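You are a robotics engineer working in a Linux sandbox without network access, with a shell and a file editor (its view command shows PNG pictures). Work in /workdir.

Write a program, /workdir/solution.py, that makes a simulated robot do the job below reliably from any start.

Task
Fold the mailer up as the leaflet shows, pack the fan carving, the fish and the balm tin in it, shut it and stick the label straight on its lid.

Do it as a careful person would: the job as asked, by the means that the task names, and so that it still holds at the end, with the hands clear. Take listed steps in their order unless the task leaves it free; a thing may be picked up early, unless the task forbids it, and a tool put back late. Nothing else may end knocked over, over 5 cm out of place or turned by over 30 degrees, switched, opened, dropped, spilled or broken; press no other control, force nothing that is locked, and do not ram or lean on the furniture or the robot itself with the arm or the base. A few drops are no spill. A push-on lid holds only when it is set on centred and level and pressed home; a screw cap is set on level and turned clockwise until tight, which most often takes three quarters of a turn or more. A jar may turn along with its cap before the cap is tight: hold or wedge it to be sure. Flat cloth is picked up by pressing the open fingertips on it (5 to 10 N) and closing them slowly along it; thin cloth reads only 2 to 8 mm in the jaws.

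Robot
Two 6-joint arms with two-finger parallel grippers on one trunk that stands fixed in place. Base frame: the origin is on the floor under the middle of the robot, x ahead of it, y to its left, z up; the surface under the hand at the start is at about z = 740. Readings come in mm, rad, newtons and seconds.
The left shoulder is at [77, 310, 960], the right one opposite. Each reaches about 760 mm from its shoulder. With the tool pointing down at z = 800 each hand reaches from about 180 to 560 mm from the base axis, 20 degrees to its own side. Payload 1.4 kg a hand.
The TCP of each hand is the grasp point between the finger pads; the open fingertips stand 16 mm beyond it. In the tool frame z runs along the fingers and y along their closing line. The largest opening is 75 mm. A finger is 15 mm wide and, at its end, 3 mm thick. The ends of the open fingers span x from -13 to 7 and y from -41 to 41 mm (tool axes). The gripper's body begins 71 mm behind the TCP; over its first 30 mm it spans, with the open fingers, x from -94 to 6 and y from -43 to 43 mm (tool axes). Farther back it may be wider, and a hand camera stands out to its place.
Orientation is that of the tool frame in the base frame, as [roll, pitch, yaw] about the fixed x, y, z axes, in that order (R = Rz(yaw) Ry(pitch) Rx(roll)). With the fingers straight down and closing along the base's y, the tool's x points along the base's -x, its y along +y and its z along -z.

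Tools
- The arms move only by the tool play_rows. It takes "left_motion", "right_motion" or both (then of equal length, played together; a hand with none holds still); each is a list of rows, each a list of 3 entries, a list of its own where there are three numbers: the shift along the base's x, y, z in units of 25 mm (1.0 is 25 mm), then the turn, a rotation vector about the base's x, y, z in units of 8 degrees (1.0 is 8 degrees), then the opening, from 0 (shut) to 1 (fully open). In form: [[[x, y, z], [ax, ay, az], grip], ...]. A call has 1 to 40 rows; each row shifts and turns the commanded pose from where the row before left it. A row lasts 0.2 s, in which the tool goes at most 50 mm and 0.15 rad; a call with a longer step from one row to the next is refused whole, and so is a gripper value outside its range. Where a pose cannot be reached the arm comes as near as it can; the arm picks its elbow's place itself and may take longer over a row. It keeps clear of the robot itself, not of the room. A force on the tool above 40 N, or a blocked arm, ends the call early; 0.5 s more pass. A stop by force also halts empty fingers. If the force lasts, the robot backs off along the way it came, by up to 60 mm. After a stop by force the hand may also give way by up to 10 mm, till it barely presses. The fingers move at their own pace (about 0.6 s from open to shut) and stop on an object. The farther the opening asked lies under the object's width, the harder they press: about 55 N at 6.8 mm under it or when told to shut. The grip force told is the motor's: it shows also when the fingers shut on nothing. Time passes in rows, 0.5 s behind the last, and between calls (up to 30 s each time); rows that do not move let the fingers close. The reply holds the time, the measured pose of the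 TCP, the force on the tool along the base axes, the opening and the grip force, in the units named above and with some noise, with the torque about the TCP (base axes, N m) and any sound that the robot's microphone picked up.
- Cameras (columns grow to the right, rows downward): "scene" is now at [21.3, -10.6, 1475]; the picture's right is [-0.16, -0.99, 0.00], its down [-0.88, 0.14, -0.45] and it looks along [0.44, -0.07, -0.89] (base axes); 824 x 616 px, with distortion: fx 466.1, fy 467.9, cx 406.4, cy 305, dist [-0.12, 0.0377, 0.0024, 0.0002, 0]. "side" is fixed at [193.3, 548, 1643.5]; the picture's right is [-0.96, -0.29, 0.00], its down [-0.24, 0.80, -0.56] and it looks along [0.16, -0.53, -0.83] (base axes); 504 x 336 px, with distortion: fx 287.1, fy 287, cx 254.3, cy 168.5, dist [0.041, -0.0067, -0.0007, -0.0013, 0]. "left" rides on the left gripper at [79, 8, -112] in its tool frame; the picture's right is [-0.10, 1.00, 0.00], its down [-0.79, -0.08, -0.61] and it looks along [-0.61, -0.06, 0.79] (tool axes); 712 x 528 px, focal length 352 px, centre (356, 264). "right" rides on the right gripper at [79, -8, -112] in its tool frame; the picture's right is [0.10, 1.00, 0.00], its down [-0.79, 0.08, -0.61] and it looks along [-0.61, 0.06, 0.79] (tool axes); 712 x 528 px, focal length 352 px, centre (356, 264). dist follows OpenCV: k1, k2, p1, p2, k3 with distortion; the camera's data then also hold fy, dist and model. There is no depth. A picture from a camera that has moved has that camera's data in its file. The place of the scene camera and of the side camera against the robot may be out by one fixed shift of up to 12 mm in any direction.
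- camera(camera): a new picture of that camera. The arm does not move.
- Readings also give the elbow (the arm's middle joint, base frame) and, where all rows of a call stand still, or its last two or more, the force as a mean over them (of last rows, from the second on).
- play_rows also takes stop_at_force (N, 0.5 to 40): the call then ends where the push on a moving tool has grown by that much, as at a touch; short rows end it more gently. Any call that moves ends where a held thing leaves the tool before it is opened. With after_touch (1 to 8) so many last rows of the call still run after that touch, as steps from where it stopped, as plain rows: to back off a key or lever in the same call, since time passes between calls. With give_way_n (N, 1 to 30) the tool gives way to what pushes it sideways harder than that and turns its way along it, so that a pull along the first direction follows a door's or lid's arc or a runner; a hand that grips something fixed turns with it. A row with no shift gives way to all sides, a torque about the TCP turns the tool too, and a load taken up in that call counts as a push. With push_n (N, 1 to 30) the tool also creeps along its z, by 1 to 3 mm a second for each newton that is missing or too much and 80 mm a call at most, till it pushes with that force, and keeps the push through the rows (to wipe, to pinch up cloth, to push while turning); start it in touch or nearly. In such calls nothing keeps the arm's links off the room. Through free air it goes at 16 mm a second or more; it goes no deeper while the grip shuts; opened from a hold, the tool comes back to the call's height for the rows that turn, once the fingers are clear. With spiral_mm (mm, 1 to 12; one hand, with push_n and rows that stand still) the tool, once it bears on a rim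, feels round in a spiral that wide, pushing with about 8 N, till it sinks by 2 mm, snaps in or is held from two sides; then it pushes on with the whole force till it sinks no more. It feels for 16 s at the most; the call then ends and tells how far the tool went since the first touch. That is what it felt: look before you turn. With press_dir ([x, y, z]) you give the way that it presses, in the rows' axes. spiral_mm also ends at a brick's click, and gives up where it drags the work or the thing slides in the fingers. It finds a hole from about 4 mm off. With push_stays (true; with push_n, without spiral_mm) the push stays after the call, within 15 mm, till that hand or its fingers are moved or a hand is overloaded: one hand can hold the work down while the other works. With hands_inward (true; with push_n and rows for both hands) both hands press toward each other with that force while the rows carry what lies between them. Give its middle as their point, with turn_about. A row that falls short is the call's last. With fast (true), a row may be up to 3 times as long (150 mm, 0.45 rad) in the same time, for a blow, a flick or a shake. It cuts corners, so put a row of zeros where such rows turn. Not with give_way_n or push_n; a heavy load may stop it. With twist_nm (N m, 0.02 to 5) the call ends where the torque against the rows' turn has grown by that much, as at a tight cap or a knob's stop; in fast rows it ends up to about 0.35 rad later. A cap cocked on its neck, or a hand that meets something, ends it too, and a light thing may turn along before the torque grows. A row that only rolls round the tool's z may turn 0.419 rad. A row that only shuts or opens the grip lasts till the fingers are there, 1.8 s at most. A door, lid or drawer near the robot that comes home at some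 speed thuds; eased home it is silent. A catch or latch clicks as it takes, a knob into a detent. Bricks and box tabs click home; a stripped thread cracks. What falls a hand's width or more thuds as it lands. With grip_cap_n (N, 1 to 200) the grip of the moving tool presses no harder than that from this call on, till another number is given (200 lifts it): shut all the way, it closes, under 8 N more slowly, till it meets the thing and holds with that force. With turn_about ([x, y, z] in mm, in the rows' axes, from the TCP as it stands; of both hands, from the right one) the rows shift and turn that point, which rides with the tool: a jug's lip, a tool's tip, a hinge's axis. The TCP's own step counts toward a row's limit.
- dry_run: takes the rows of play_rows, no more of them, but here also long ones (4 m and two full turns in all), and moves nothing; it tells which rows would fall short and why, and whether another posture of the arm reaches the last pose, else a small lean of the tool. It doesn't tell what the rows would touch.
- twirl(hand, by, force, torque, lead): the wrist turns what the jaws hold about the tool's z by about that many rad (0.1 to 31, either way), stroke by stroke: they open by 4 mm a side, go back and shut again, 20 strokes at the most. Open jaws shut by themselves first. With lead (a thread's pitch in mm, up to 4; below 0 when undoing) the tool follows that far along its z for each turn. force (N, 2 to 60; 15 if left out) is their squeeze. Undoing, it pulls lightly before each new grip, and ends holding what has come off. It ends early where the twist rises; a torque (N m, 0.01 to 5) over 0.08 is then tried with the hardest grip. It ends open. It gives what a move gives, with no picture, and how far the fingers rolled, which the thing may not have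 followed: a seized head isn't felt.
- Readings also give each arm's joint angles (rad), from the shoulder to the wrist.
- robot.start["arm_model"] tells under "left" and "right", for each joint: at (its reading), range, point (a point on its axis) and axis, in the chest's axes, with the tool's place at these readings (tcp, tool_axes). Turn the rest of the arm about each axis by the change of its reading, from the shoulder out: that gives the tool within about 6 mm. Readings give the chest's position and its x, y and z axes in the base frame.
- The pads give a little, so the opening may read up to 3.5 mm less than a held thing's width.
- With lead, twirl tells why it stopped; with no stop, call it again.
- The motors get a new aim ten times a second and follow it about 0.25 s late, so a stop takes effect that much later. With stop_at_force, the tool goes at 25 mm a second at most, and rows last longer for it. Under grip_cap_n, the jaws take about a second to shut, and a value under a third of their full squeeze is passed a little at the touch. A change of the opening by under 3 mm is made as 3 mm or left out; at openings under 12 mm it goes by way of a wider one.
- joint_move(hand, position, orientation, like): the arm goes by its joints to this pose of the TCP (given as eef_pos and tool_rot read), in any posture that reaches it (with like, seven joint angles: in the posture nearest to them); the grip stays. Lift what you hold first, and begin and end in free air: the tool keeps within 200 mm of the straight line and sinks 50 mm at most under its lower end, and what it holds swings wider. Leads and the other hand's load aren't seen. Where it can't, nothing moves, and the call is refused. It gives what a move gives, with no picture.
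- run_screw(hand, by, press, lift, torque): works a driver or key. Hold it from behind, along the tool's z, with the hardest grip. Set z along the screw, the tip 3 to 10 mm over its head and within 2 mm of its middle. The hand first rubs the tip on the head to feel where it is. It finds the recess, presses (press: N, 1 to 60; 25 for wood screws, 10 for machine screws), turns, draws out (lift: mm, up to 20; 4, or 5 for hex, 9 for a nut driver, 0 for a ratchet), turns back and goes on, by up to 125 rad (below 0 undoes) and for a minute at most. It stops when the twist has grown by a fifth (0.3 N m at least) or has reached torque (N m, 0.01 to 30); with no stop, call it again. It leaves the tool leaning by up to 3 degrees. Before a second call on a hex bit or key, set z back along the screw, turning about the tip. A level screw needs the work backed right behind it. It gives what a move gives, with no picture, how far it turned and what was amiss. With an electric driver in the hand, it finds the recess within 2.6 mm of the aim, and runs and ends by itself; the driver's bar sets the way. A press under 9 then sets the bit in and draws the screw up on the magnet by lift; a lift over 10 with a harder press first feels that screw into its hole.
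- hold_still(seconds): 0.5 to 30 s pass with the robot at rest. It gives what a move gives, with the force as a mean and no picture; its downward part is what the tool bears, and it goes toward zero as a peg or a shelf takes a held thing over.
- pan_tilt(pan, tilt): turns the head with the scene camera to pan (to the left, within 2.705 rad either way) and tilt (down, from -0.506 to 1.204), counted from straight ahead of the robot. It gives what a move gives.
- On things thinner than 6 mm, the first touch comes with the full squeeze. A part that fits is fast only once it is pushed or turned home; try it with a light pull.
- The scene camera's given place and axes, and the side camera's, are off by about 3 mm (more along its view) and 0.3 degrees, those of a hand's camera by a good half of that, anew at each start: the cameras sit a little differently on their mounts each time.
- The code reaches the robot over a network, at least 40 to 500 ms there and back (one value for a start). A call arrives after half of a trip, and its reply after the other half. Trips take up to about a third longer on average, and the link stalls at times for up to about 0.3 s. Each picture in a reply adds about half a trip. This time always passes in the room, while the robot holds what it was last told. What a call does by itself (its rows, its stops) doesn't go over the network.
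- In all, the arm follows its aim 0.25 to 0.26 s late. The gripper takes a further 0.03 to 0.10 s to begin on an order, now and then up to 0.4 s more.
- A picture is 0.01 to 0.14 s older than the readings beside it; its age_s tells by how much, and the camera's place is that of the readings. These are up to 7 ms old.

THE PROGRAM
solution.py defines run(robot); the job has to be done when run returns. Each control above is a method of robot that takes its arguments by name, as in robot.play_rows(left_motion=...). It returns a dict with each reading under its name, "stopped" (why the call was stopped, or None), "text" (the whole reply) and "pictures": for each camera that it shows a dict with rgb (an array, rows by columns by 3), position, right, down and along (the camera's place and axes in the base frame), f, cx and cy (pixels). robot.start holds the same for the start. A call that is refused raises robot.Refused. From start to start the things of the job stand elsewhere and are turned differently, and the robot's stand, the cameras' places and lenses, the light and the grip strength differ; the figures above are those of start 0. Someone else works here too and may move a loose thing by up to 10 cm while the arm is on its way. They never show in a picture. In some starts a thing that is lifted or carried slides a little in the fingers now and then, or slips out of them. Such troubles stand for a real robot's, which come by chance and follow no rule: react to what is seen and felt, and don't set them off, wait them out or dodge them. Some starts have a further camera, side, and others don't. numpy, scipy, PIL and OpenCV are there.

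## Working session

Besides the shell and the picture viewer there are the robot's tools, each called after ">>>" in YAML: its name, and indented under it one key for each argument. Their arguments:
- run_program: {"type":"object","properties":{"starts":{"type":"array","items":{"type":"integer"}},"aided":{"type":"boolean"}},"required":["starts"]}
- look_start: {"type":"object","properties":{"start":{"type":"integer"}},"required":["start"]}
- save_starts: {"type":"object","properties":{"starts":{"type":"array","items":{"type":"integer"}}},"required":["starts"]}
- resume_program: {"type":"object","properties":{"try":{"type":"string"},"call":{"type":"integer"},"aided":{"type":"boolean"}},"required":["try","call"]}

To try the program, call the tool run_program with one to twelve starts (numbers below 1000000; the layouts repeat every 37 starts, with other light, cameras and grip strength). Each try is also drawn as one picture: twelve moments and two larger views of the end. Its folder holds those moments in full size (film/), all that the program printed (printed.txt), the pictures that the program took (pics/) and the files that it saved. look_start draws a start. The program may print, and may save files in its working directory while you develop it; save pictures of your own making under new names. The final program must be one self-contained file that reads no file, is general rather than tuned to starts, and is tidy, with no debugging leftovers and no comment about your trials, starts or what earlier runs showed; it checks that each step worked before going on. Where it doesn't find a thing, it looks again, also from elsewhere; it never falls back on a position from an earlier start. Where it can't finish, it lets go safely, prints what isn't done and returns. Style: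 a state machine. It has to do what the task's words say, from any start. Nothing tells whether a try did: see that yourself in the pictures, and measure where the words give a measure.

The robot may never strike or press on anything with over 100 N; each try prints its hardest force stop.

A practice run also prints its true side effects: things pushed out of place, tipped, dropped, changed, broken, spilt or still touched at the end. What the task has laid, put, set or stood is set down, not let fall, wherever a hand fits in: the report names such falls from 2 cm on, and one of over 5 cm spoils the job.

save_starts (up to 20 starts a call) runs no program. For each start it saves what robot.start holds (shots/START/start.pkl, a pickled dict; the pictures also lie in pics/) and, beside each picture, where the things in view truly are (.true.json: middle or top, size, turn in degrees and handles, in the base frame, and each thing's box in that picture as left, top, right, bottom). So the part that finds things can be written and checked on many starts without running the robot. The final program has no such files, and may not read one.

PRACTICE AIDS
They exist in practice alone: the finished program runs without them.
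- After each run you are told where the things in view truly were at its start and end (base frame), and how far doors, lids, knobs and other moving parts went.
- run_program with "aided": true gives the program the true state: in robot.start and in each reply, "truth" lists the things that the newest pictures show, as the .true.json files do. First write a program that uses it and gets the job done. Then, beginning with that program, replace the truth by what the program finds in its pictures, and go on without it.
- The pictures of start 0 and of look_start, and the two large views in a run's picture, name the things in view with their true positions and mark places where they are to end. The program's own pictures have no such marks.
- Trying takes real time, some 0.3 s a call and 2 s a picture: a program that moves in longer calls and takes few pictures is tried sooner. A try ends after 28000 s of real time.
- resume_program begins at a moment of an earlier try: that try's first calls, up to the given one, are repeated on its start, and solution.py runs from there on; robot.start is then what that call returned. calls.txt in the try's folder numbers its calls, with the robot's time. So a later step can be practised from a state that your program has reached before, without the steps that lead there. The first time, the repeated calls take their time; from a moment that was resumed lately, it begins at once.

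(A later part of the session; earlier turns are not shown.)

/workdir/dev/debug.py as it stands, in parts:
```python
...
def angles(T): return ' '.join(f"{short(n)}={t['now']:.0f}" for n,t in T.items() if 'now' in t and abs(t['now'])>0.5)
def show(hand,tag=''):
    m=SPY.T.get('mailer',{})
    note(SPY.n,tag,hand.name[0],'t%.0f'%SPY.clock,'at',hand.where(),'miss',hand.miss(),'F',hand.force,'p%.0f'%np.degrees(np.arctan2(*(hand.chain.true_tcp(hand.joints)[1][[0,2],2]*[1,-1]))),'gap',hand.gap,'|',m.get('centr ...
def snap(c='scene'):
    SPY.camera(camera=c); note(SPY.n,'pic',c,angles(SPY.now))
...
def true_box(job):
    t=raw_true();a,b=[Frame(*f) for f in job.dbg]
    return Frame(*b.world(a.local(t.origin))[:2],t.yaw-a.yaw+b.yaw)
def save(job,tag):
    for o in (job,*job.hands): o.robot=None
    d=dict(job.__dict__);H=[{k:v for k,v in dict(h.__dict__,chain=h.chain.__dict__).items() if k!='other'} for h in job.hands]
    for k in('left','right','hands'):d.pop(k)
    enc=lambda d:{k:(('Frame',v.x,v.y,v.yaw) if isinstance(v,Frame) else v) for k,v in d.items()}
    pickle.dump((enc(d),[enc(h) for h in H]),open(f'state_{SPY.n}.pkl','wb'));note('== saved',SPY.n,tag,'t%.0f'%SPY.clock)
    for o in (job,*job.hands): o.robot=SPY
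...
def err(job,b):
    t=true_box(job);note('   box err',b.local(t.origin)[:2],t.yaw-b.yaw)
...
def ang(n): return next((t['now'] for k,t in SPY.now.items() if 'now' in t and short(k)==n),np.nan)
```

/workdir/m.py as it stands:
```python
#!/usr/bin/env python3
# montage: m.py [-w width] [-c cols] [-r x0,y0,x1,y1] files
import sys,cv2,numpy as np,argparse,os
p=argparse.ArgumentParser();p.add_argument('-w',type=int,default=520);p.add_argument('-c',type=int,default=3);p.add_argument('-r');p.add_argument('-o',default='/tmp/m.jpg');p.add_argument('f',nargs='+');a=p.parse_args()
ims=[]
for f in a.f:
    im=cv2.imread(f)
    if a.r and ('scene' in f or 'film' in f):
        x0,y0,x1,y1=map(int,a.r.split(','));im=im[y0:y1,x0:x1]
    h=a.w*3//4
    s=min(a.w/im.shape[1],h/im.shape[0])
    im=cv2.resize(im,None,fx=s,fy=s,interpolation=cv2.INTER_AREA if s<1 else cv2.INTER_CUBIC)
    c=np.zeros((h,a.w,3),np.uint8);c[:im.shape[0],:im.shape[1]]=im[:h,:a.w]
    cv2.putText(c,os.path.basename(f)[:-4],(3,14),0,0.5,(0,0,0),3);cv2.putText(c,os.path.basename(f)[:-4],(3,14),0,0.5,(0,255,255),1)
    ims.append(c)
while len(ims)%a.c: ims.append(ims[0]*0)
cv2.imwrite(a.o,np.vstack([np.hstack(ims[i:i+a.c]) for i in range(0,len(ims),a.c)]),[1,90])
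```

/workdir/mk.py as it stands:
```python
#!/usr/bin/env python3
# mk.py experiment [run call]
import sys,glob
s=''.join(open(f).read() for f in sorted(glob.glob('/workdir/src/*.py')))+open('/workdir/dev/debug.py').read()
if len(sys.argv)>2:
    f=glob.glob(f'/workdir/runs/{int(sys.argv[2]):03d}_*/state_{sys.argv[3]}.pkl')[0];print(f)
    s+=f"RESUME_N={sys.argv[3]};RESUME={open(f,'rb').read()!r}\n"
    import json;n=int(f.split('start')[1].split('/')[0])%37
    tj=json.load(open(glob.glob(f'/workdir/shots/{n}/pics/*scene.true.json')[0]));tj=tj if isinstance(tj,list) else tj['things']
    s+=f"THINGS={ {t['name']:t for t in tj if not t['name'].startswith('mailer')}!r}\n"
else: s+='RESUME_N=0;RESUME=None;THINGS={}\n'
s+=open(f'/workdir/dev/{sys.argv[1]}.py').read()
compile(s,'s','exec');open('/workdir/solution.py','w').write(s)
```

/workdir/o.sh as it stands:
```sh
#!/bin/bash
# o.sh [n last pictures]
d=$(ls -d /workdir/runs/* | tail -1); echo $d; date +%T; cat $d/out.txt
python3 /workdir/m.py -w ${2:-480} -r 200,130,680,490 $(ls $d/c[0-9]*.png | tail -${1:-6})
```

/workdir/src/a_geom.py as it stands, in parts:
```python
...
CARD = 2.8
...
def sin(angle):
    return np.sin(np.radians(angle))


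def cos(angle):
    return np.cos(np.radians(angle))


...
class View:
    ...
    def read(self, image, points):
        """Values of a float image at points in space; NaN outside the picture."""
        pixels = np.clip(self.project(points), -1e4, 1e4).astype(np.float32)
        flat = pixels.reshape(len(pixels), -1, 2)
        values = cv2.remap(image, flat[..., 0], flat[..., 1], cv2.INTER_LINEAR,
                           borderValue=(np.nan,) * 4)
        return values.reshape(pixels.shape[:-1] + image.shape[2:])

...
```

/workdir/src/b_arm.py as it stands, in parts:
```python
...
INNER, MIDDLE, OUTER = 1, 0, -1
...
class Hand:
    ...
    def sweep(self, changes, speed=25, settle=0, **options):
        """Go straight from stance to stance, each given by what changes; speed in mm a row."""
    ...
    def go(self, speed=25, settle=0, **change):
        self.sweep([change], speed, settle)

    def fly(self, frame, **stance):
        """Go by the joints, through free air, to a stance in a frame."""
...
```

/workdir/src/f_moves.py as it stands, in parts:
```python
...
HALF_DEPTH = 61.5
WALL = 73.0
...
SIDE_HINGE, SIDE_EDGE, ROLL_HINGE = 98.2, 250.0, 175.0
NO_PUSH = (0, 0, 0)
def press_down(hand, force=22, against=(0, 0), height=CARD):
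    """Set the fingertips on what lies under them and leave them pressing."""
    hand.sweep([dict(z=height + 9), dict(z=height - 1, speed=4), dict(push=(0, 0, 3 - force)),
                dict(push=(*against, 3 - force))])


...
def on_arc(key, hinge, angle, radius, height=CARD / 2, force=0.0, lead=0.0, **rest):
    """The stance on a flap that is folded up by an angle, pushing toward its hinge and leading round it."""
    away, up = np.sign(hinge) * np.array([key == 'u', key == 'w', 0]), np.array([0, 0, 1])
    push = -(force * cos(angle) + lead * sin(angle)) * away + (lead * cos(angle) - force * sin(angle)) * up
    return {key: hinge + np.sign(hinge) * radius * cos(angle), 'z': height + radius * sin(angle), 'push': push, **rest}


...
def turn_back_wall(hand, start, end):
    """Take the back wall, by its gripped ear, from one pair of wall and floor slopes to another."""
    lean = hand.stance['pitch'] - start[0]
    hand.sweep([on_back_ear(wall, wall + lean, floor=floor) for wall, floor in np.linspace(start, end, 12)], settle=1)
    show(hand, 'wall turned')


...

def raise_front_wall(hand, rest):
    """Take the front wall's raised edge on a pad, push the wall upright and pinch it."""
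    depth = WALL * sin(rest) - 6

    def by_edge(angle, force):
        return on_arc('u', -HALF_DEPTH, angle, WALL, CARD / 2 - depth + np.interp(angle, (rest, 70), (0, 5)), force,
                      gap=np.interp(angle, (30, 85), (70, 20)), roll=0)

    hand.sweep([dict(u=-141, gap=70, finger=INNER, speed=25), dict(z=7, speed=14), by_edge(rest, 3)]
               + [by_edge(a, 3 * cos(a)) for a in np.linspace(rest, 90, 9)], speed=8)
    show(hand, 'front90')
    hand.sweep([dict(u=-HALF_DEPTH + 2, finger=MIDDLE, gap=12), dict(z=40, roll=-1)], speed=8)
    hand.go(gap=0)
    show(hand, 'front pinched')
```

>>> resume_program:
  try: "037_start28"
  call: 230
  aided: true

```text
start 28: the program ran to its end; ended at 297 s after 21 calls; force stops 0; side effects: parcel right back ear is still touched; picture: runs/038_start28/film.png
truly, at the start (base frame, mm): mailer middle [341.0, -122.0, 741.0], turned -86.0 degrees; fan carving middle [563.0, 209.0, 757.0], turned -92.0 degrees; mailer inside top [345.0, -122.0, 743.0], turned -86.0 degrees; fish middle [483.0, 213.0, 757.0], turned -92.0 degrees; balm tin middle [403.0, 215.0, 757.0], turned -92.0 degrees; label middle [462.0, -435.0, 815.0], turned -90.0 degrees; mailer front wall middle [243.0, -130.0, 741.0], turned to 0.0 degrees (shut 90.0, open 0.0); mailer back wall middle [439.0, -115.0, 741.0], turned to -0.0 degrees (shut 90.0, open 0.0); mailer right outer wall middle [351.0, -257.0, 741.0], turned to 0.0 degrees (shut 90.0, open 0.0); mailer left outer wall middle [331.0, 12.0, 741.0], turned to 0.0 degrees (shut 90.0, open 0.0); yellow duster middle [308.0, 366.0, 758.0], its own corners [[218.0, 404.0, 741.0], [199.0, 359.0, 741.0], [398.0, 365.0, 741.0], [348.0, 435.0,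 743.0]], 31% lying open; mailer right front ear middle [253.0, -252.0, 741.0], turned to -0.0 degrees (shut 90.0, open 0.0); mailer left front ear middle [235.0, -7.0, 741.0], turned to -0.0 degrees (shut 90.0, open 0.0); mailer right back ear middle [446.0, -238.0, 741.0], turned to 0.0 degrees (shut 90.0, open 0.0); mailer left back ear middle [428.0, 7.0, 741.0], turned to 0.0 degrees (shut 90.0, open 0.0); mailer right wall top middle [354.0, -297.0, 741.0], turned to 0.0 degrees (shut 90.0, open 0.0)
truly, at the end (base frame, mm): mailer middle [367.0, -104.0, 741.0], turned -91.0 degrees; fan carving middle [563.0, 209.0, 757.0], turned -92.0 degrees; mailer inside top [371.0, -104.0, 743.0], turned -91.0 degrees; fish middle [483.0, 213.0, 757.0], turned -92.0 degrees; balm tin middle [403.0, 215.0, 757.0], turned -92.0 degrees; label middle [462.0, -435.0, 815.0], turned -90.0 degrees; mailer right back ear middle [433.0, -200.0, 786.0], turned to 88.9 degrees (shut 90.0, open 0.0); mailer front wall middle [272.0, -103.0, 756.0], turned to 23.0 degrees (shut 90.0, open 0.0); mailer left front ear middle [285.0, -5.0, 781.0], turned to 83.2 degrees (shut 90.0, open 0.0); mailer right outer wall middle [365.0, -239.0, 742.0], turned to 0.1 degrees (shut 90.0, open 0.0); mailer right lid wing middle [523.0, -220.0, 834.0], turned to 0.1 degrees (shut 90.0, open 0.0); mailer back wall middle [455.0, -105.0, 767.0], turned to 43.9 degrees (shut 90.0, open 0.0); mailer right wall top middle [364.0, -279.0, 742.0], turned to 3.6 degrees (shut 90.0, open 0.0); mailer left outer wall middle [368.0, 31.0, 742.0], turned to 0.0 degrees (shut 90.0, open 0.0); mailer right inner wall middle [364.0, -310.0, 765.0], turned to 35.0 degrees (shut 90.0, open 0.0); mailer right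 front ear middle [282.0, -201.0, 781.0], turned to 84.2 degrees (shut 90.0, open 0.0)
truly, parts that move: mailer front wall turns from 90 (shut) to 0 (open) degrees: 0 at the start, 0 to 50.7 on the way, 23 at the end; mailer back wall turns from 90 (shut) to 0 (open) degrees: -0 at the start, -0 to 44 on the way, 43.9 at the end; mailer right outer wall turns from 90 (shut) to 0 (open) degrees: 0 at the start, 0 to 0.3 on the way, 0.1 at the end; mailer left outer wall turns from 90 (shut) to 0 (open) degrees: 0 at the start, 0 to 0.7 on the way, 0 at the end; mailer right front ear turns from 90 (shut) to 0 (open) degrees: -0 at the start, -0 to 165.2 on the way, 84.2 at the end; mailer left front ear turns from 90 (shut) to 0 (open) degrees: -0 at the start, -0 to 163.5 on the way, 83.2 at the end; mailer right back ear turns from 90 (shut) to 0 (open) degrees: 0 at the start, 0 to 90.9 on the way, 88.9 at the end; mailer left back ear turns from 90 (shut) to 0 (open) degrees: 0 at the start, 0 to 89.9 on the way, 83 at the end
```

```bash
cd /workdir && ./o.sh 1
```

```text
/workdir/runs/038_start28
11:23:51
232 down l t286 at [-139.6   36.2   13.9] miss [0.4 1.2 0.9] F [-0.3 -0.4  1.9] p0 gap 74.0 | [357.0, -108.0, 741.0] -89.0 0 Rbe=90 F=21 Lfe=83 B=43 Rt=4 Ri=35
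   box err [-0.1  0.1] 0.1
234 touch l t287 at [-127.3   33.1   14.5] miss [ 2.5 -1.9  1.1] F [-4.3  4.   2.6] p0 gap 74.0 | [358.0, -107.0, 742.0] -89.0 0 Rbe=90 F=21 Lfe=83 B=43 Rt=4 Ri=35 Rfe=84
   box err [0.5 0.3] 0.1
236 28 l t288 at [-122.2   35.    22.4] miss [ 3.7  0.  -0. ] F [ 0.5 -3.2 -2.3] p0 gap 74.0 | [360.0, -106.0, 741.0] -90.0 0 Rbe=90 F=25 Lfe=83 B=43 Rt=4 Ri=35 Rfe=84
   box err [3.1 1.6] -0.3
238 36 l t289 at [-118.4   36.1   29.8] miss [ 2.2  1.1 -1.8] F [-1.6 -1.8 -4. ] p0 gap 74.0 | [361.0, -105.0, 741.0] -90.0 0 Rbe=89 F=30 Lfe=83 B=43 Rt=4 Ri=35 Rfe=84
   box err [3.5 2.4] -0.5
240 45 l t290 at [-113.4   37.2   39.6] miss [-0.3  2.2 -1.2] F [-1.7 -0.6 -4.7] p-0 gap 63.3 | [364.0, -104.0, 742.0] -91.0 0 Rbe=89 F=32 Lfe=83 B=44 Rt=4 Ri=35 Rfe=84
   box err [7.2 3.2] -1.0
242 55 l t292 at [-101.6   34.7   48.8] miss [ 1.8 -0.3 -0.8] F [-0.7 -0.7 -3. ] p-0 gap 52.5 | [367.0, -104.0, 742.0] -91.0 0 Rbe=89 F=23 Lfe=83 B=44 Rt=4 Ri=35 Rfe=84
   box err [9.6 3.7] -1.2
244 70 l t293 at [-85.9  34.8  58.3] miss [ 0.6 -0.2 -1. ] F [-1.8 -0.2 -1.2] p-0 gap 36.6 | [367.0, -104.0, 742.0] -91.0 0 Rbe=89 F=23 Lfe=83 B=44 Rt=4 Ri=35 Rfe=84
   box err [9.4 3.7] -1.5
246 90 l t294 at [-60.7  35.   64.7] miss [ 0.8 -0.   0.9] F [-4.7  4.4  0.6] p0 gap 19.6 | [367.0, -104.0, 741.0] -91.0 0 Rbe=89 Lfe=83 F=23 B=44 Rt=4 Ri=35
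   box err [9.4 3.6] -1.4
246  r t294 at [67.8 92.2 48.1] miss [ 1.3 -2.8  0.9] F [-1.7 -0.1  1.3] p12 gap 2.2 | [367.0, -104.0, 741.0] -91.0 0 Rbe=89 Lfe=83 F=23 B=44 Rt=4 Ri=35
250 pinched l t297 at [-59.   36.5  40.1] miss [0.5 1.5 0.1] F [-2.7  4.6  0.7] p1 gap 0.0 | [367.0, -104.0, 741.0] -91.0 0 Rbe=89 F=23 Lfe=83 B=44 Rt=4 Ri=35 Rfe=84
251 pic scene Rbe=89 F=23 Lfe=83 B=44 Rt=4 Ri=35 Rfe=84
== saved 251 pinched t297
```

```bash
cd /workdir && python3 - <<'E'
s=open('src/f_moves.py').read()
i=s.index('def raise_front_wall')
s=s[:i]+'''def raise_front_wall(hand, rest):
    """Take the front wall's raised edge on a pad, push the wall upright and pinch it."""
    depth = WALL * sin(rest) - 13

    def by_edge(angle):
        return on_arc('u', -HALF_DEPTH, angle, WALL, CARD / 2 - depth + np.interp(angle, (rest, 60), (0, 4)),
                      3 * cos(angle), gap=np.interp(angle, (40, 85), (74, 20)), roll=0)

    hand.sweep([dict(u=-138, gap=74, finger=INNER, speed=25), dict(z=22, speed=14)]
               + [by_edge(a) for a in np.linspace(rest, 90, 9)], speed=8)
    show(hand, 'front90')
    hand.sweep([dict(u=-HALF_DEPTH + 2, finger=MIDDLE, gap=12), dict(z=40, roll=-1)], speed=8)
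    hand.go(gap=0)
    show(hand, 'front pinched')
'''
open('src/f_moves.py','w').write(s)
E
cat > dev/x7.py <<'E'
def experiment(job):
    L,R=job.hands;b=true_box(job);g=R.frame
    L.fly(b,u=-102,w=35,z=100,heading=90,pitch=15,gap=30);press_down(L,12);show(L,'hold')
    turn_back_wall(R,(40,1),(86,68));show(L);snap();turn_back_wall(R,(86,68),(58,30))
    L.sweep([dict(push=NO_PUSH),dict(z=55)])
    turn_back_wall(R,(58,30),(45,0));err(job,g)
    R.go(push=(-2,0,-8));err(job,g)
    save(job,'tilted');L.frame=true_box(job)
    raise_front_wall(L,ang('F'));snap()
    save(job,'pinched')
    R.go(push=NO_PUSH)
    turn_back_wall(R,(45,0),(88,0));snap()
    R.go(push=(-3,0,-8));show(R,'pin')
    L.go(gap=40);show(L,'open');L.go(z=110);show(R);snap()
    save(job,'pinned')
E
./mk.py x7 37 217
```

```text
/workdir/runs/037_start28/state_217.pkl
```

>>> resume_program:
  try: "037_start28"
  call: 217
  aided: true

```text
start 28: the program ran to its end; ended at 299 s after 27 calls; force stops 0; side effects: parcel front is still touched; parcel right back ear is still touched; picture: runs/039_start28/film.png
truly, at the start (base frame, mm): mailer middle [341.0, -122.0, 741.0], turned -86.0 degrees; fan carving middle [563.0, 209.0, 757.0], turned -92.0 degrees; mailer inside top [345.0, -122.0, 743.0], turned -86.0 degrees; fish middle [483.0, 213.0, 757.0], turned -92.0 degrees; balm tin middle [403.0, 215.0, 757.0], turned -92.0 degrees; label middle [462.0, -435.0, 815.0], turned -90.0 degrees; mailer front wall middle [243.0, -130.0, 741.0], turned to 0.0 degrees (shut 90.0, open 0.0); mailer back wall middle [439.0, -115.0, 741.0], turned to -0.0 degrees (shut 90.0, open 0.0); mailer right outer wall middle [351.0, -257.0, 741.0], turned to 0.0 degrees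 (shut 90.0, open 0.0); mailer left outer wall middle [331.0, 12.0, 741.0], turned to 0.0 degrees (shut 90.0, open 0.0); yellow duster middle [308.0, 366.0, 758.0], its own corners [[218.0, 404.0, 741.0], [199.0, 359.0, 741.0], [398.0, 365.0, 741.0], [348.0, 435.0, 743.0]], 31% lying open; mailer right front ear middle [253.0, -252.0, 741.0], turned to -0.0 degrees (shut 90.0, open 0.0); mailer left front ear middle [235.0, -7.0, 741.0], turned to -0.0 degrees (shut 90.0, open 0.0); mailer right back ear middle [446.0, -238.0, 741.0], turned to 0.0 degrees (shut 90.0, open 0.0); mailer left back ear middle [428.0, 7.0, 741.0], turned to 0.0 degrees (shut 90.0, open 0.0); mailer right wall top middle [354.0, -297.0, 741.0], turned to 0.0 degrees (shut 90.0, open 0.0)
truly, at the end (base frame, mm): mailer middle [365.0, -105.0, 741.0], turned -89.0 degrees; fan carving middle [563.0, 209.0, 757.0], turned -92.0 degrees; mailer inside top [369.0, -105.0, 743.0], turned -89.0 degrees; fish middle [483.0, 213.0, 757.0], turned -92.0 degrees; balm tin middle [403.0, 215.0, 757.0], turned -92.0 degrees; label middle [462.0, -435.0, 815.0], turned -90.0 degrees; mailer right back ear middle [403.0, -200.0, 779.0], turned to 89.2 degrees (shut 90.0, open 0.0); mailer front wall middle [301.0, -106.0, 778.0], turned to 87.1 degrees (shut 90.0, open 0.0); mailer right front ear middle [330.0, -204.0, 778.0], turned to 83.9 degrees (shut 90.0, open 0.0); mailer right outer wall middle [367.0, -240.0, 742.0], turned to 0.3 degrees (shut 90.0, open 0.0); mailer left front ear middle [328.0, -8.0, 778.0], turned to 83.2 degrees (shut 90.0, open 0.0); mailer right wall top middle [367.0, -280.0, 742.0], turned to 3.6 degrees (shut 90.0, open 0.0); mailer right lid wing middle [440.0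, -219.0, 874.0], turned to 0.1 degrees (shut 90.0, open 0.0); mailer back wall middle [430.0, -105.0, 778.0], turned to 84.7 degrees (shut 90.0, open 0.0); mailer right inner wall middle [368.0, -312.0, 765.0], turned to 35.0 degrees (shut 90.0, open 0.0); mailer left back ear middle [401.0, -7.0, 779.0], turned to 82.9 degrees (shut 90.0, open 0.0)
truly, parts that move: mailer front wall turns from 90 (shut) to 0 (open) degrees: 0 at the start, 0 to 88.6 on the way, 87.1 at the end; mailer back wall turns from 90 (shut) to 0 (open) degrees: -0 at the start, -0 to 84.8 on the way, 84.7 at the end; mailer right outer wall turns from 90 (shut) to 0 (open) degrees: 0 at the start, 0 to 0.4 on the way, 0.3 at the end; mailer left outer wall turns from 90 (shut) to 0 (open) degrees: 0 at the start, 0 to 0.7 on the way, 0.1 at the end; mailer right front ear turns from 90 (shut) to 0 (open) degrees: -0 at the start, -0 to 165.2 on the way, 83.9 at the end; mailer left front ear turns from 90 (shut) to 0 (open) degrees: -0 at the start, -0 to 163.5 on the way, 83.2 at the end; mailer right back ear turns from 90 (shut) to 0 (open) degrees: 0 at the start, 0 to 90.9 on the way, 89.2 at the end; mailer left back ear turns from 90 (shut) to 0 (open) degrees: 0 at the start, 0 to 89.9 on the way, 82.9 at the end
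```

```bash
cd /workdir && ./o.sh 4
```

```text
/workdir/runs/039_start28
11:29:55
221 hold l t271 at [-101.7   35.9    2.7] miss [0.3 0.9 0.9] F [ 0.5 -1.  15.8] p-0 gap 30.0 | [355.0, -108.0, 742.0] -90.0 0 Rbe=90 Lfe=83 B=37 Rt=4 Ri=35
223 wall turned r t275 at [-43.4  95.4 147.8] miss [-0.6  0.4 -0.6] F [2.5 1.4 0.2] p53 gap 2.2 | [319.0, -109.0, 797.0] -90.0 65 Rbe=90 F=64 Lfe=83 B=20 Lo=1 Rt=4 Rfe=84
223  l t275 at [-101.8   35.8    2.8] miss [0.2 0.8 1. ] F [-0.1  1.  15.1] p-0 gap 30.0 | [319.0, -109.0, 797.0] -90.0 65 Rbe=90 F=64 Lfe=83 B=20 Lo=1 Rt=4 Rfe=84
224 pic scene Rbe=90 F=64 Lfe=83 B=20 Lo=1 Rfe=84 Ri=35
226 wall turned r t278 at [ 34.5  95.6 106.3] miss [-4.7  0.6 -0.7] F [-4.5 -0.9 -0.9] p24 gap 2.2 | [347.0, -108.0, 772.0] -89.0 29 Rbe=90 F=29 Lfe=83 B=27 Lo=1 Rfe=84 Ri=35
230 wall turned r t283 at [61.9 94.7 47.9] miss [-4.6 -0.3  0.7] F [-4.9 -1.1  3. ] p11 gap 2.2 | [357.0, -108.0, 741.0] -89.0 0 Rbe=90 Lfe=83 F=29 B=43 Ri=35 Rfe=84
   box err [-5.5  2.2] 0.4
   box err [-5.5  2.2] 0.4
== saved 232 tilted t284
234 front90 l t290 at [-72.5  40.   56.9] miss [-11.    5.    0.4] F [-5.2  1.9  1.2] p-3 gap 20.4 | [360.0, -106.0, 742.0] -91.0 1 Rbe=89 F=76 Lfe=83 B=44 Rfe=84 Ri=35
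238 front pinched l t294 at [-59.7  36.2  39.7] miss [-0.2  1.2 -0.3] F [ 2.6 -5.   4.5] p1 gap 2.2 | [357.0, -107.0, 741.0] -90.0 0 Rbe=90 F=89 Lfe=83 Rfe=84 B=42 Ri=35
239 pic scene Rbe=90 F=89 Lfe=83 Rfe=84 B=42 Rt=4 Ri=35
== saved 239 pinched t294
  NEAR 243 right hand 10 step 9/13 block block
  STOP 243 stopped in row 13 (right hand): the arm was blocked; the commanded pose is now the measured one
    try: experiment(job)
         ~~~~~~~~~~^^^^^
  File "solution.py", line 816, in experiment
    turn_back_wall(R,(45,0),(88,0));snap()
    ~~~~~~~~~~~~~~^^^^^^^^^^^^^^^^^
  File "solution.py", line 584, in turn_back_wall
    hand.sweep([on_back_ear(wall, wall + lean, floor=floor) for wall, floor in np.linspace(start, end, 12)], settle=1)
    ~~~~~~~~~~^^^^^^^^^^^^^^^^^^^^^^^^^^^^^^^^^^^^^^^^^^^^^^^^^^^^^^^^^^^^^^^^^^^^^^^^^^^^^^^^^^^^^^^^^^^^^^^^^^^^^^^^
  File "solution.py", line 284, in sweep
    self.play(steps + steps[-1:] * settle, **options)
    ~~~~~~~~~^^^^^^^^^^^^^^^^^^^^^^^^^^^^^^^^^^^^^^^^
  File "solution.py", line 780, in play
    _play(h,steps,other,**o)
    ~~~~~^^^^^^^^^^^^^^^^^^^
  File "solution.py", line 268, in play
    raise Failed(reply['stopped'])
<run_path>.Failed: stopped in row 13 (right hand): the arm was blocked; the commanded pose is now the measured one

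244 pic scene Rbe=89 F=87 Rfe=84 Lfe=83 B=85 Ri=35 Lbe=83
```

View /tmp/m.jpg

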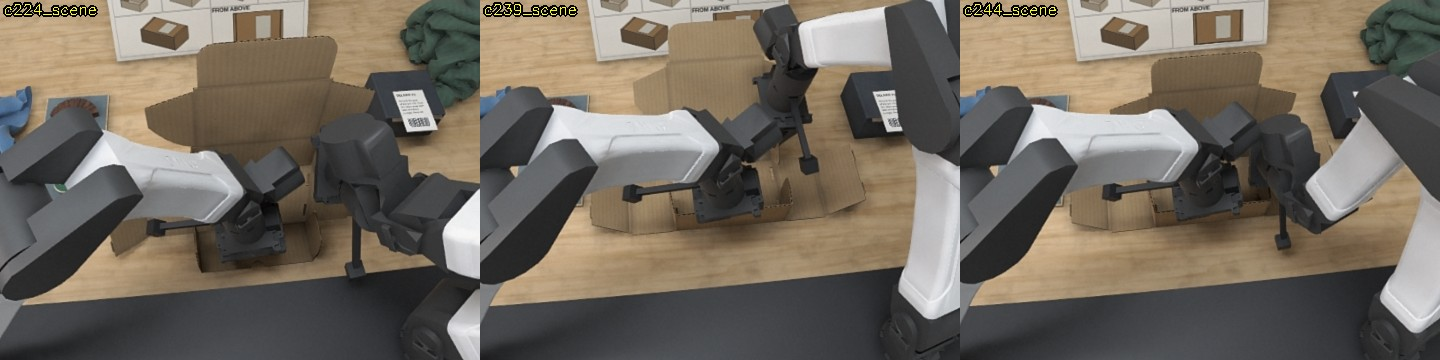

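```bash
cd /workdir && python3 - <<'E'
s=open('src/f_moves.py').read()
s=s.replace("3 * cos(angle), gap=np.interp(angle, (40, 85)","3 * cos(angle), (angle - rest) / 15, gap=np.interp(angle, (40, 85)")
open('src/f_moves.py','w').write(s)
E
sed -i 's/w=35,z=100/w=62,z=100/; s/heading=90,pitch=15,gap=30/heading=90,pitch=0,gap=30/' dev/x7.py
./mk.py x7 37 217
```

```text
/workdir/runs/037_start28/state_217.pkl
```

>>> resume_program:
  try: "037_start28"
  call: 217
  aided: true

```text
start 28: the program ran to its end; ended at 272 s after 6 calls; force stops 0; side effects: parcel front is still touched; parcel right back ear is still touched; picture: runs/040_start28/film.png
truly, at the start (base frame, mm): mailer middle [341.0, -122.0, 741.0], turned -86.0 degrees; fan carving middle [563.0, 209.0, 757.0], turned -92.0 degrees; mailer inside top [345.0, -122.0, 743.0], turned -86.0 degrees; fish middle [483.0, 213.0, 757.0], turned -92.0 degrees; balm tin middle [403.0, 215.0, 757.0], turned -92.0 degrees; label middle [462.0, -435.0, 815.0], turned -90.0 degrees; mailer front wall middle [243.0, -130.0, 741.0], turned to 0.0 degrees (shut 90.0, open 0.0); mailer back wall middle [439.0, -115.0, 741.0], turned to -0.0 degrees (shut 90.0, open 0.0); mailer right outer wall middle [351.0, -257.0, 741.0], turned to 0.0 degrees (shut 90.0, open 0.0); mailer left outer wall middle [331.0, 12.0, 741.0], turned to 0.0 degrees (shut 90.0, open 0.0); yellow duster middle [308.0, 366.0, 758.0], its own corners [[218.0, 404.0, 741.0], [199.0, 359.0, 741.0], [398.0, 365.0, 741.0], [348.0, 435.0, 743.0]], 31% lying open; mailer right front ear middle [253.0, -252.0, 741.0], turned to -0.0 degrees (shut 90.0, open 0.0); mailer left front ear middle [235.0, -7.0, 741.0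], turned to -0.0 degrees (shut 90.0, open 0.0); mailer right back ear middle [446.0, -238.0, 741.0], turned to 0.0 degrees (shut 90.0, open 0.0); mailer left back ear middle [428.0, 7.0, 741.0], turned to 0.0 degrees (shut 90.0, open 0.0); mailer right wall top middle [354.0, -297.0, 741.0], turned to 0.0 degrees (shut 90.0, open 0.0)
truly, at the end (base frame, mm): mailer middle [355.0, -108.0, 742.0], turned -90.0 degrees; fan carving middle [563.0, 209.0, 757.0], turned -92.0 degrees; mailer inside top [359.0, -108.0, 743.0], turned -90.0 degrees; fish middle [483.0, 213.0, 757.0], turned -92.0 degrees; balm tin middle [403.0, 215.0, 757.0], turned -92.0 degrees; label middle [462.0, -435.0, 815.0], turned -90.0 degrees; mailer right back ear middle [428.0, -202.0, 785.0], turned to 90.1 degrees (shut 90.0, open 0.0); mailer left front ear middle [257.0, -11.0, 769.0], turned to 83.2 degrees (shut 90.0, open 0.0); mailer front wall middle [257.0, -109.0, 741.0], turned to 0.3 degrees (shut 90.0, open 0.0); mailer right outer wall middle [356.0, -243.0, 742.0], turned to 0.0 degrees (shut 90.0, open 0.0); mailer right lid wing middle [523.0, -221.0, 823.0], turned to 0.1 degrees (shut 90.0, open 0.0); mailer back wall middle [445.0, -107.0, 764.0], turned to 37.2 degrees (shut 90.0, open 0.0); mailer right wall top middle [356.0, -283.0, 742.0], turned to 3.6 degrees (shut 90.0, open 0.0); mailer left outer wall middle [354.0, 27.0, 742.0], turned to 0.0 degrees (shut 90.0, open 0.0); mailer right inner wall middle [356.0, -314.0, 765.0], turned to 35.0 degrees (shut 90.0, open 0.0); mailer lid middle [522.0, -107.0, 823.0], turned to -0.1 degrees (shut 90.0, open 0.0)
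truly, parts that move: mailer front wall turns from 90 (shut) to 0 (open) degrees: 0 at the start, 0 to 0.8 on the way, 0.3 at the end; mailer back wall turns from 90 (shut) to 0 (open) degrees: -0 at the start, -0 to 37.2 on the way, 37.2 at the end; mailer right outer wall turns from 90 (shut) to 0 (open) degrees: 0 at the start, 0 to 0 on the way, 0 at the end; mailer left outer wall turns from 90 (shut) to 0 (open) degrees: 0 at the start, 0 to 0 on the way, 0 at the end; mailer right front ear turns from 90 (shut) to 0 (open) degrees: -0 at the start, -0 to -0 on the way, -0 at the end; mailer left front ear turns from 90 (shut) to 0 (open) degrees: -0 at the start, -0 to 83.2 on the way, 83.2 at the end; mailer right back ear turns from 90 (shut) to 0 (open) degrees: 0 at the start, 0 to 90.3 on the way, 90.1 at the end; mailer left back ear turns from 90 (shut) to 0 (open) degrees: 0 at the start, 0 to 83 on the way, 83 at the end
```

```bash
cd /workdir && ./o.sh 3
```

```text
/workdir/runs/040_start28
11:31:38
221 hold l t271 at [-102.5   61.5    2.9] miss [-0.5 -0.5  1.1] F [-1.4  2.9 13.4] p-0 gap 30.0 | [355.0, -108.0, 742.0] -90.0 0 Rbe=90 Lfe=83 B=37 Rt=4 Ri=35
  NEAR 223 right hand 4 step 10/13 body block
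ll(R,(86,68),(58,30))
    ~~~~~~~~~~~~~~^^^^^^^^^^^^^^^^^^
  File "solution.py", line 584, in turn_back_wall
    hand.sweep([on_back_ear(wall, wall + lean, floor=floor) for wall, floor in np.linspace(start, end, 12)], settle=1)
    ~~~~~~~~~~^^^^^^^^^^^^^^^^^^^^^^^^^^^^^^^^^^^^^^^^^^^^^^^^^^^^^^^^^^^^^^^^^^^^^^^^^^^^^^^^^^^^^^^^^^^^^^^^^^^^^^^^
  File "solution.py", line 284, in sweep
    self.play(steps + steps[-1:] * settle, **options)
    ~~~~~~~~~^^^^^^^^^^^^^^^^^^^^^^^^^^^^^^^^^^^^^^^^
  File "solution.py", line 780, in play
    _play(h,steps,other,**o)
    ~~~~~^^^^^^^^^^^^^^^^^^^
  File "solution.py", line 260, in play
    raise Failed('a move is out of reach: ' + trial)
<run_path>.Failed: a move is out of reach: right hand would fall short: row 9, 10, 11, 12 (row 9: the arm would meet the other arm; short by 8.0 mm and 0.035 rad; another posture of the arm reaches the last pose)

223 pic scene Rbe=90 Lfe=83 B=37 Rt=4 Ri=35
```

View /tmp/m.jpg

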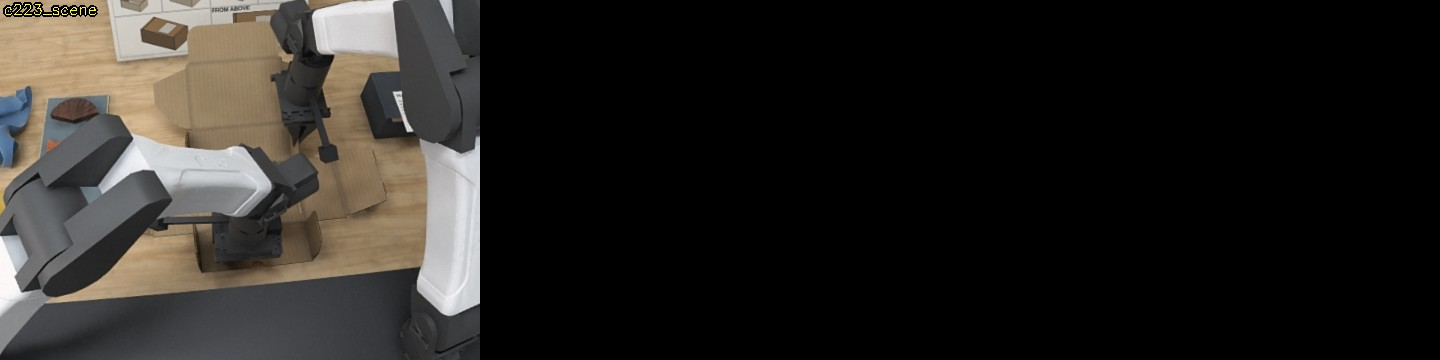

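```bash
cd /workdir && sed -i 's/w=62,z=100/w=60,z=100/; s/heading=90,pitch=0,gap=30/heading=90,pitch=16,gap=30/' dev/x7.py
./mk.py x7 37 217
```

```text
/workdir/runs/037_start28/state_217.pkl
```

>>> resume_program:
  try: "037_start28"
  call: 217
  aided: true

```text
start 28: the program ran to its end; ended at 302 s after 34 calls; force stops 0; side effects: parcel right front ear is still touched; parcel right back ear is still touched; picture: runs/041_start28/film.png
truly, at the start (base frame, mm): mailer middle [341.0, -122.0, 741.0], turned -86.0 degrees; fan carving middle [563.0, 209.0, 757.0], turned -92.0 degrees; mailer inside top [345.0, -122.0, 743.0], turned -86.0 degrees; fish middle [483.0, 213.0, 757.0], turned -92.0 degrees; balm tin middle [403.0, 215.0, 757.0], turned -92.0 degrees; label middle [462.0, -435.0, 815.0], turned -90.0 degrees; mailer front wall middle [243.0, -130.0, 741.0], turned to 0.0 degrees (shut 90.0, open 0.0); mailer back wall middle [439.0, -115.0, 741.0], turned to -0.0 degrees (shut 90.0, open 0.0); mailer right outer wall middle [351.0, -257.0, 741.0], turned to 0.0 degrees (shut 90.0, open 0.0); mailer left outer wall middle [331.0, 12.0, 741.0], turned to 0.0 degrees (shut 90.0, open 0.0); yellow duster middle [308.0, 366.0, 758.0], its own corners [[218.0, 404.0, 741.0], [199.0, 359.0, 741.0], [398.0, 365.0, 741.0], [348.0, 435.0, 743.0]], 31% lying open; mailer right front ear middle [253.0, -252.0, 741.0], turned to -0.0 degrees (shut 90.0, open 0.0); mailer left front ear middle [235.0, -7.0, 741.0], turned to -0.0 degrees (shut 90.0, open 0.0); mailer right back ear middle [446.0, -238.0, 741.0], turned to 0.0 degrees (shut 90.0, open 0.0); mailer left back ear middle [428.0, 7.0, 741.0], turned to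 0.0 degrees (shut 90.0, open 0.0); mailer right wall top middle [354.0, -297.0, 741.0], turned to 0.0 degrees (shut 90.0, open 0.0)
truly, at the end (base frame, mm): mailer middle [366.0, -107.0, 742.0], turned -90.0 degrees; fan carving middle [563.0, 209.0, 757.0], turned -92.0 degrees; mailer inside top [370.0, -107.0, 744.0], turned -90.0 degrees; fish middle [483.0, 213.0, 757.0], turned -92.0 degrees; balm tin middle [403.0, 215.0, 757.0], turned -92.0 degrees; mailer right back ear middle [402.0, -202.0, 780.0], turned to 89.2 degrees (shut 90.0, open 0.0); mailer right front ear middle [330.0, -204.0, 778.0], turned to 83.9 degrees (shut 90.0, open 0.0); mailer right outer wall middle [366.0, -242.0, 742.0], turned to 0.1 degrees (shut 90.0, open 0.0); mailer right wall top middle [365.0, -281.0, 743.0], turned to 3.6 degrees (shut 90.0, open 0.0); mailer left front ear middle [330.0, -8.0, 778.0], turned to 83.2 degrees (shut 90.0, open 0.0); mailer right lid wing middle [438.0, -221.0, 876.0], turned to 0.1 degrees (shut 90.0, open 0.0); mailer back wall middle [430.0, -107.0, 779.0], turned to 84.8 degrees (shut 90.0, open 0.0); mailer front wall middle [302.0, -106.0, 778.0], turned to 87.7 degrees (shut 90.0, open 0.0); mailer right inner wall middle [365.0, -313.0, 765.0], turned to 35.0 degrees (shut 90.0, open 0.0); mailer left back ear middle [403.0, -8.0, 780.0], turned to 83.0 degrees (shut 90.0, open 0.0); mailer lid middle [438.0, -107.0, 875.0], turned to -0.2 degrees (shut 90.0, open 0.0)
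truly, parts that move: mailer front wall turns from 90 (shut) to 0 (open) degrees: 0 at the start, 0 to 88.7 on the way, 87.7 at the end; mailer back wall turns from 90 (shut) to 0 (open) degrees: -0 at the start, -0 to 84.9 on the way, 84.8 at the end; mailer right outer wall turns from 90 (shut) to 0 (open) degrees: 0 at the start, 0 to 0.1 on the way, 0.1 at the end; mailer left outer wall turns from 90 (shut) to 0 (open) degrees: 0 at the start, 0 to 1.1 on the way, 0.1 at the end; mailer right front ear turns from 90 (shut) to 0 (open) degrees: -0 at the start, -0 to 84.2 on the way, 83.9 at the end; mailer left front ear turns from 90 (shut) to 0 (open) degrees: -0 at the start, -0 to 83.2 on the way, 83.2 at the end; mailer right back ear turns from 90 (shut) to 0 (open) degrees: 0 at the start, 0 to 90.3 on the way, 89.2 at the end; mailer left back ear turns from 90 (shut) to 0 (open) degrees: 0 at the start, 0 to 83 on the way, 83 at the end
```

```bash
cd /workdir && ./o.sh 3
```

```text
/workdir/runs/041_start28
11:34:47
221 hold l t272 at [-102.    60.4    2.7] miss [-0.   0.4  0.9] F [-0.2  0.3 14.7] p-0 gap 30.0 | [355.0, -108.0, 742.0] -90.0 0 Rbe=90 Lfe=83 B=37 Rt=4 Ri=35
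223 wall turned r t275 at [-43.9  95.6 148.1] miss [-1.1  0.6 -0.4] F [ 2.8  0.9 -0.3] p53 gap 2.2 | [319.0, -109.0, 797.0] -90.0 65 Rbe=90 Lfe=83 F=64 Lo=1 B=20 Lt=6 Rt=4
223  l t275 at [-102.1   60.3    2.8] miss [-0.1  0.3  1. ] F [-0.9  1.9 15.2] p-0 gap 30.0 | [319.0, -109.0, 797.0] -90.0 65 Rbe=90 Lfe=83 F=64 Lo=1 B=20 Lt=6 Rt=4
224 pic scene Rbe=90 Lfe=83 F=64 Lo=1 B=20 Lt=6 Rt=4
226 wall turned r t278 at [ 33.7  96.  106.2] miss [-5.5  1.  -0.8] F [-4.7 -1.  -0.9] p24 gap 2.2 | [347.0, -109.0, 771.0] -90.0 29 Rbe=90 Lfe=83 F=29 B=27 Lo=1 Rt=4 Ri=35
230 wall turned r t283 at [61.9 94.8 48. ] miss [-4.5 -0.2  0.8] F [-5.  -0.5  2.9] p11 gap 2.2 | [357.0, -108.0, 741.0] -89.0 0 Rbe=90 Lfe=83 F=29 B=43 Rt=4 Ri=35 Lo=1
   box err [-5.9  2.2] 0.4
   box err [-5.9  2.2] 0.4
== saved 232 tilted t284
234 front90 l t291 at [-64.9  64.2  57.2] miss [-3.4  4.2  0.8] F [-7.2  5.3  0.7] p-1 gap 20.7 | [360.0, -106.0, 742.0] -91.0 0 Rbe=89 Lfe=83 F=82 Rfe=84 B=43 Rt=4 Ri=35
238 front pinched l t294 at [-55.9  60.2  40.7] miss [3.6 0.2 0.7] F [ 0.6 -1.   4.9] p2 gap 2.2 | [359.0, -106.0, 741.0] -90.0 0 Rbe=89 Lfe=83 F=89 Rfe=84 B=43 Rt=4 Ri=35
239 pic scene Rbe=89 Lfe=83 F=89 Rfe=84 B=43 Rt=4 Ri=35
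== saved 239 pinched t294
243 wall turned r t298 at [36.  93.9 37.4] miss [ 3.2 -1.1  4.2] F [-2.6 -1.5 11.6] p56 gap 2.2 | [366.0, -106.0, 742.0] -90.0 0 Rbe=89 Lfe=83 Rfe=84 F=88 Rt=4 B=85 Lbe=83
244 pic scene Rbe=89 Lfe=83 Rfe=84 F=88 Rt=4 B=85 Lbe=83
  NEAR 246 right card 9 step 0/1 finger right front ear
246 pin r t299 at [35.1 93.8 36.8] miss [ 2.3 -1.2  3.5] F [3.9 0.  9.4] p56 gap 2.2 | [366.0, -107.0, 742.0] -90.0 1 Rbe=89 Lfe=83 Rfe=84 F=88 Rt=4 B=85 Lbe=83
248 open l t300 at [-50.4  60.2  40.8] miss [9.1 0.2 0.8] F [-2.4  1.8  0.3] p3 gap 40.3 | [366.0, -107.0, 742.0] -90.0 1 Rbe=89 Lfe=83 Rfe=84 F=88 Rt=4 B=85 Lbe=83
250  r t302 at [35.  93.8 36.6] miss [ 2.2 -1.2  3.3] F [ 1.2 -1.2 14.3] p56 gap 2.2 | [366.0, -107.0, 742.0] -90.0 1 Rbe=89 Rfe=84 Rt=4 Lfe=83 B=85 F=88 Ri=35 Lbe=83
251 pic scene Rbe=89 Rfe=84 Rt=4 Lfe=83 B=85 F=88 Ri=35 Lbe=83
== saved 251 pinned t302
```

View /tmp/m.jpg

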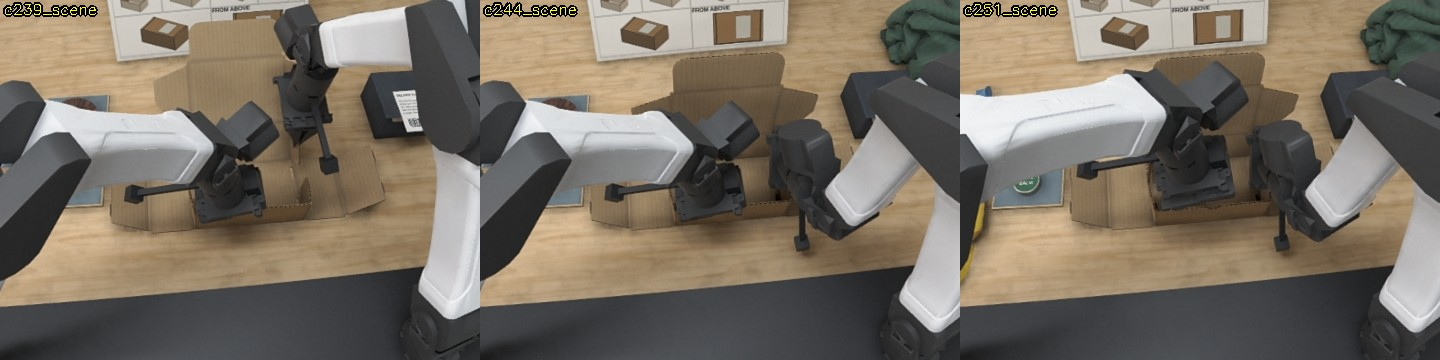

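```bash
cd /workdir && cat >> src/f_moves.py <<'E'


def on_inner_wall(outer, bend, radius=45, **rest):
    """The stance on a side's inner wall when the outer wall slopes and the inner is bent by these angles."""
    slopes = np.array([outer, outer + bend / 2, outer + bend, outer + bend - 90])
    lengths = np.array([WALL, 6.9, radius, 3])
    return dict(w=SIDE_HINGE + lengths @ cos(slopes), z=CARD / 2 + lengths @ sin(slopes), **rest)
E
cat > dev/x7.py <<'E'
def experiment(job):
    L,R=job.hands;b=true_box(job)
    L.sweep([dict(w=150,z=130,gap=0)])
    L.fly(b,u=-10,w=255,z=110,roll=30,pitch=22,finger=INNER);snap()
    L.sweep([dict(z=22,w=250)]);show(L,'down')
    for c in [dict(w=231,z=22),dict(w=212,z=44),on_inner_wall(12,62),on_inner_wall(30,70),on_inner_wall(50,70),on_inner_wall(70,70),on_inner_wall(90,70)]:
        L.sweep([c],speed=10);show(L)
    snap();snap('left');save(job,'up')
E
./mk.py x7 41 251
```

```text
/workdir/runs/041_start28/state_251.pkl
```

>>> resume_program:
  try: "041_start28"
  call: 251
  aided: true

```text
start 28: the program ran to its end; ended at 320 s after 23 calls; force stops 0; side effects: parcel right front ear is still touched; parcel right back ear is still touched; parcel left inner is still touched; picture: runs/042_start28/film.png
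truly, at the start (base frame, mm): mailer middle [341.0, -122.0, 741.0], turned -86.0 degrees; fan carving middle [563.0, 209.0, 757.0], turned -92.0 degrees; mailer inside top [345.0, -122.0, 743.0], turned -86.0 degrees; fish middle [483.0, 213.0, 757.0], turned -92.0 degrees; balm tin middle [403.0, 215.0, 757.0], turned -92.0 degrees; label middle [462.0, -435.0, 815.0], turned -90.0 degrees; mailer front wall middle [243.0, -130.0, 741.0], turned to 0.0 degrees (shut 90.0, open 0.0); mailer back wall middle [439.0, -115.0, 741.0], turned to -0.0 degrees (shut 90.0, open 0.0); mailer right outer wall middle [351.0, -257.0, 741.0], turned to 0.0 degrees (shut 90.0, open 0.0); mailer left outer wall middle [331.0, 12.0, 741.0], turned to 0.0 degrees (shut 90.0, open 0.0); yellow duster middle [308.0, 366.0, 758.0], its own corners [[218.0, 404.0, 741.0], [199.0, 359.0, 741.0], [398.0, 365.0, 741.0], [348.0, 435.0, 743.0]], 31% lying open; mailer right front ear middle [253.0, -252.0, 741.0], turned to -0.0 degrees (shut 90.0, open 0.0); mailer left front ear middle [235.0, -7.0, 741.0], turned to -0.0 degrees (shut 90.0, open 0.0); mailer right back ear middle [446.0, -238.0, 741.0], turned to 0.0 degrees (shut 90.0, open 0.0); mailer left back ear middle [428.0, 7.0, 741.0], turned to 0.0 degrees (shut 90.0, open 0.0); mailer right wall top middle [354.0, -297.0, 741.0], turned to 0.0 degrees (shut 90.0, open 0.0)
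truly, at the end (base frame, mm): mailer middle [366.0, -107.0, 742.0], turned -90.0 degrees; fan carving middle [563.0, 209.0, 757.0], turned -92.0 degrees; mailer inside top [370.0, -107.0, 744.0], turned -90.0 degrees; fish middle [483.0, 213.0, 757.0], turned -92.0 degrees; balm tin middle [403.0, 215.0, 757.0], turned -92.0 degrees; mailer right back ear middle [402.0, -202.0, 780.0], turned to 89.1 degrees (shut 90.0, open 0.0); mailer left inner wall middle [366.0, -31.0, 830.0], turned to 65.7 degrees (shut 90.0, open 0.0); mailer right front ear middle [330.0, -204.0, 778.0], turned to 83.8 degrees (shut 90.0, open 0.0); mailer left wall top middle [366.0, 4.0, 817.0], turned to 19.1 degrees (shut 90.0, open 0.0); mailer right outer wall middle [365.0, -242.0, 742.0], turned to 0.1 degrees (shut 90.0, open 0.0); mailer left front ear middle [331.0, -11.0, 778.0], turned to 88.5 degrees (shut 90.0, open 0.0); mailer left outer wall middle [366.0, -2.0, 778.0], turned to 79.6 degrees (shut 90.0, open 0.0); mailer right wall top middle [365.0, -282.0, 742.0], turned to 3.7 degrees (shut 90.0, open 0.0); mailer left back ear middle [403.0, -11.0, 780.0], turned to 87.9 degrees (shut 90.0, open 0.0); mailer right lid wing middle [438.0, -222.0, 875.0], turned to 0.1 degrees (shut 90.0, open 0.0); mailer back wall middle [431.0, -107.0, 779.0], turned to 84.7 degrees (shut 90.0, open 0.0)
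truly, parts that move: mailer front wall turns from 90 (shut) to 0 (open) degrees: 0 at the start, 0 to 88.7 on the way, 87.7 at the end; mailer back wall turns from 90 (shut) to 0 (open) degrees: -0 at the start, -0 to 84.9 on the way, 84.7 at the end; mailer right outer wall turns from 90 (shut) to 0 (open) degrees: 0 at the start, 0 to 0.1 on the way, 0.1 at the end; mailer left outer wall turns from 90 (shut) to 0 (open) degrees: 0 at the start, 0 to 79.6 on the way, 79.6 at the end; mailer right front ear turns from 90 (shut) to 0 (open) degrees: -0 at the start, -0 to 84.2 on the way, 83.8 at the end; mailer left front ear turns from 90 (shut) to 0 (open) degrees: -0 at the start, -0 to 88.5 on the way, 88.5 at the end; mailer right back ear turns from 90 (shut) to 0 (open) degrees: 0 at the start, 0 to 90.3 on the way, 89.1 at the end; mailer left back ear turns from 90 (shut) to 0 (open) degrees: 0 at the start, 0 to 87.9 on the way, 87.9 at the end
```

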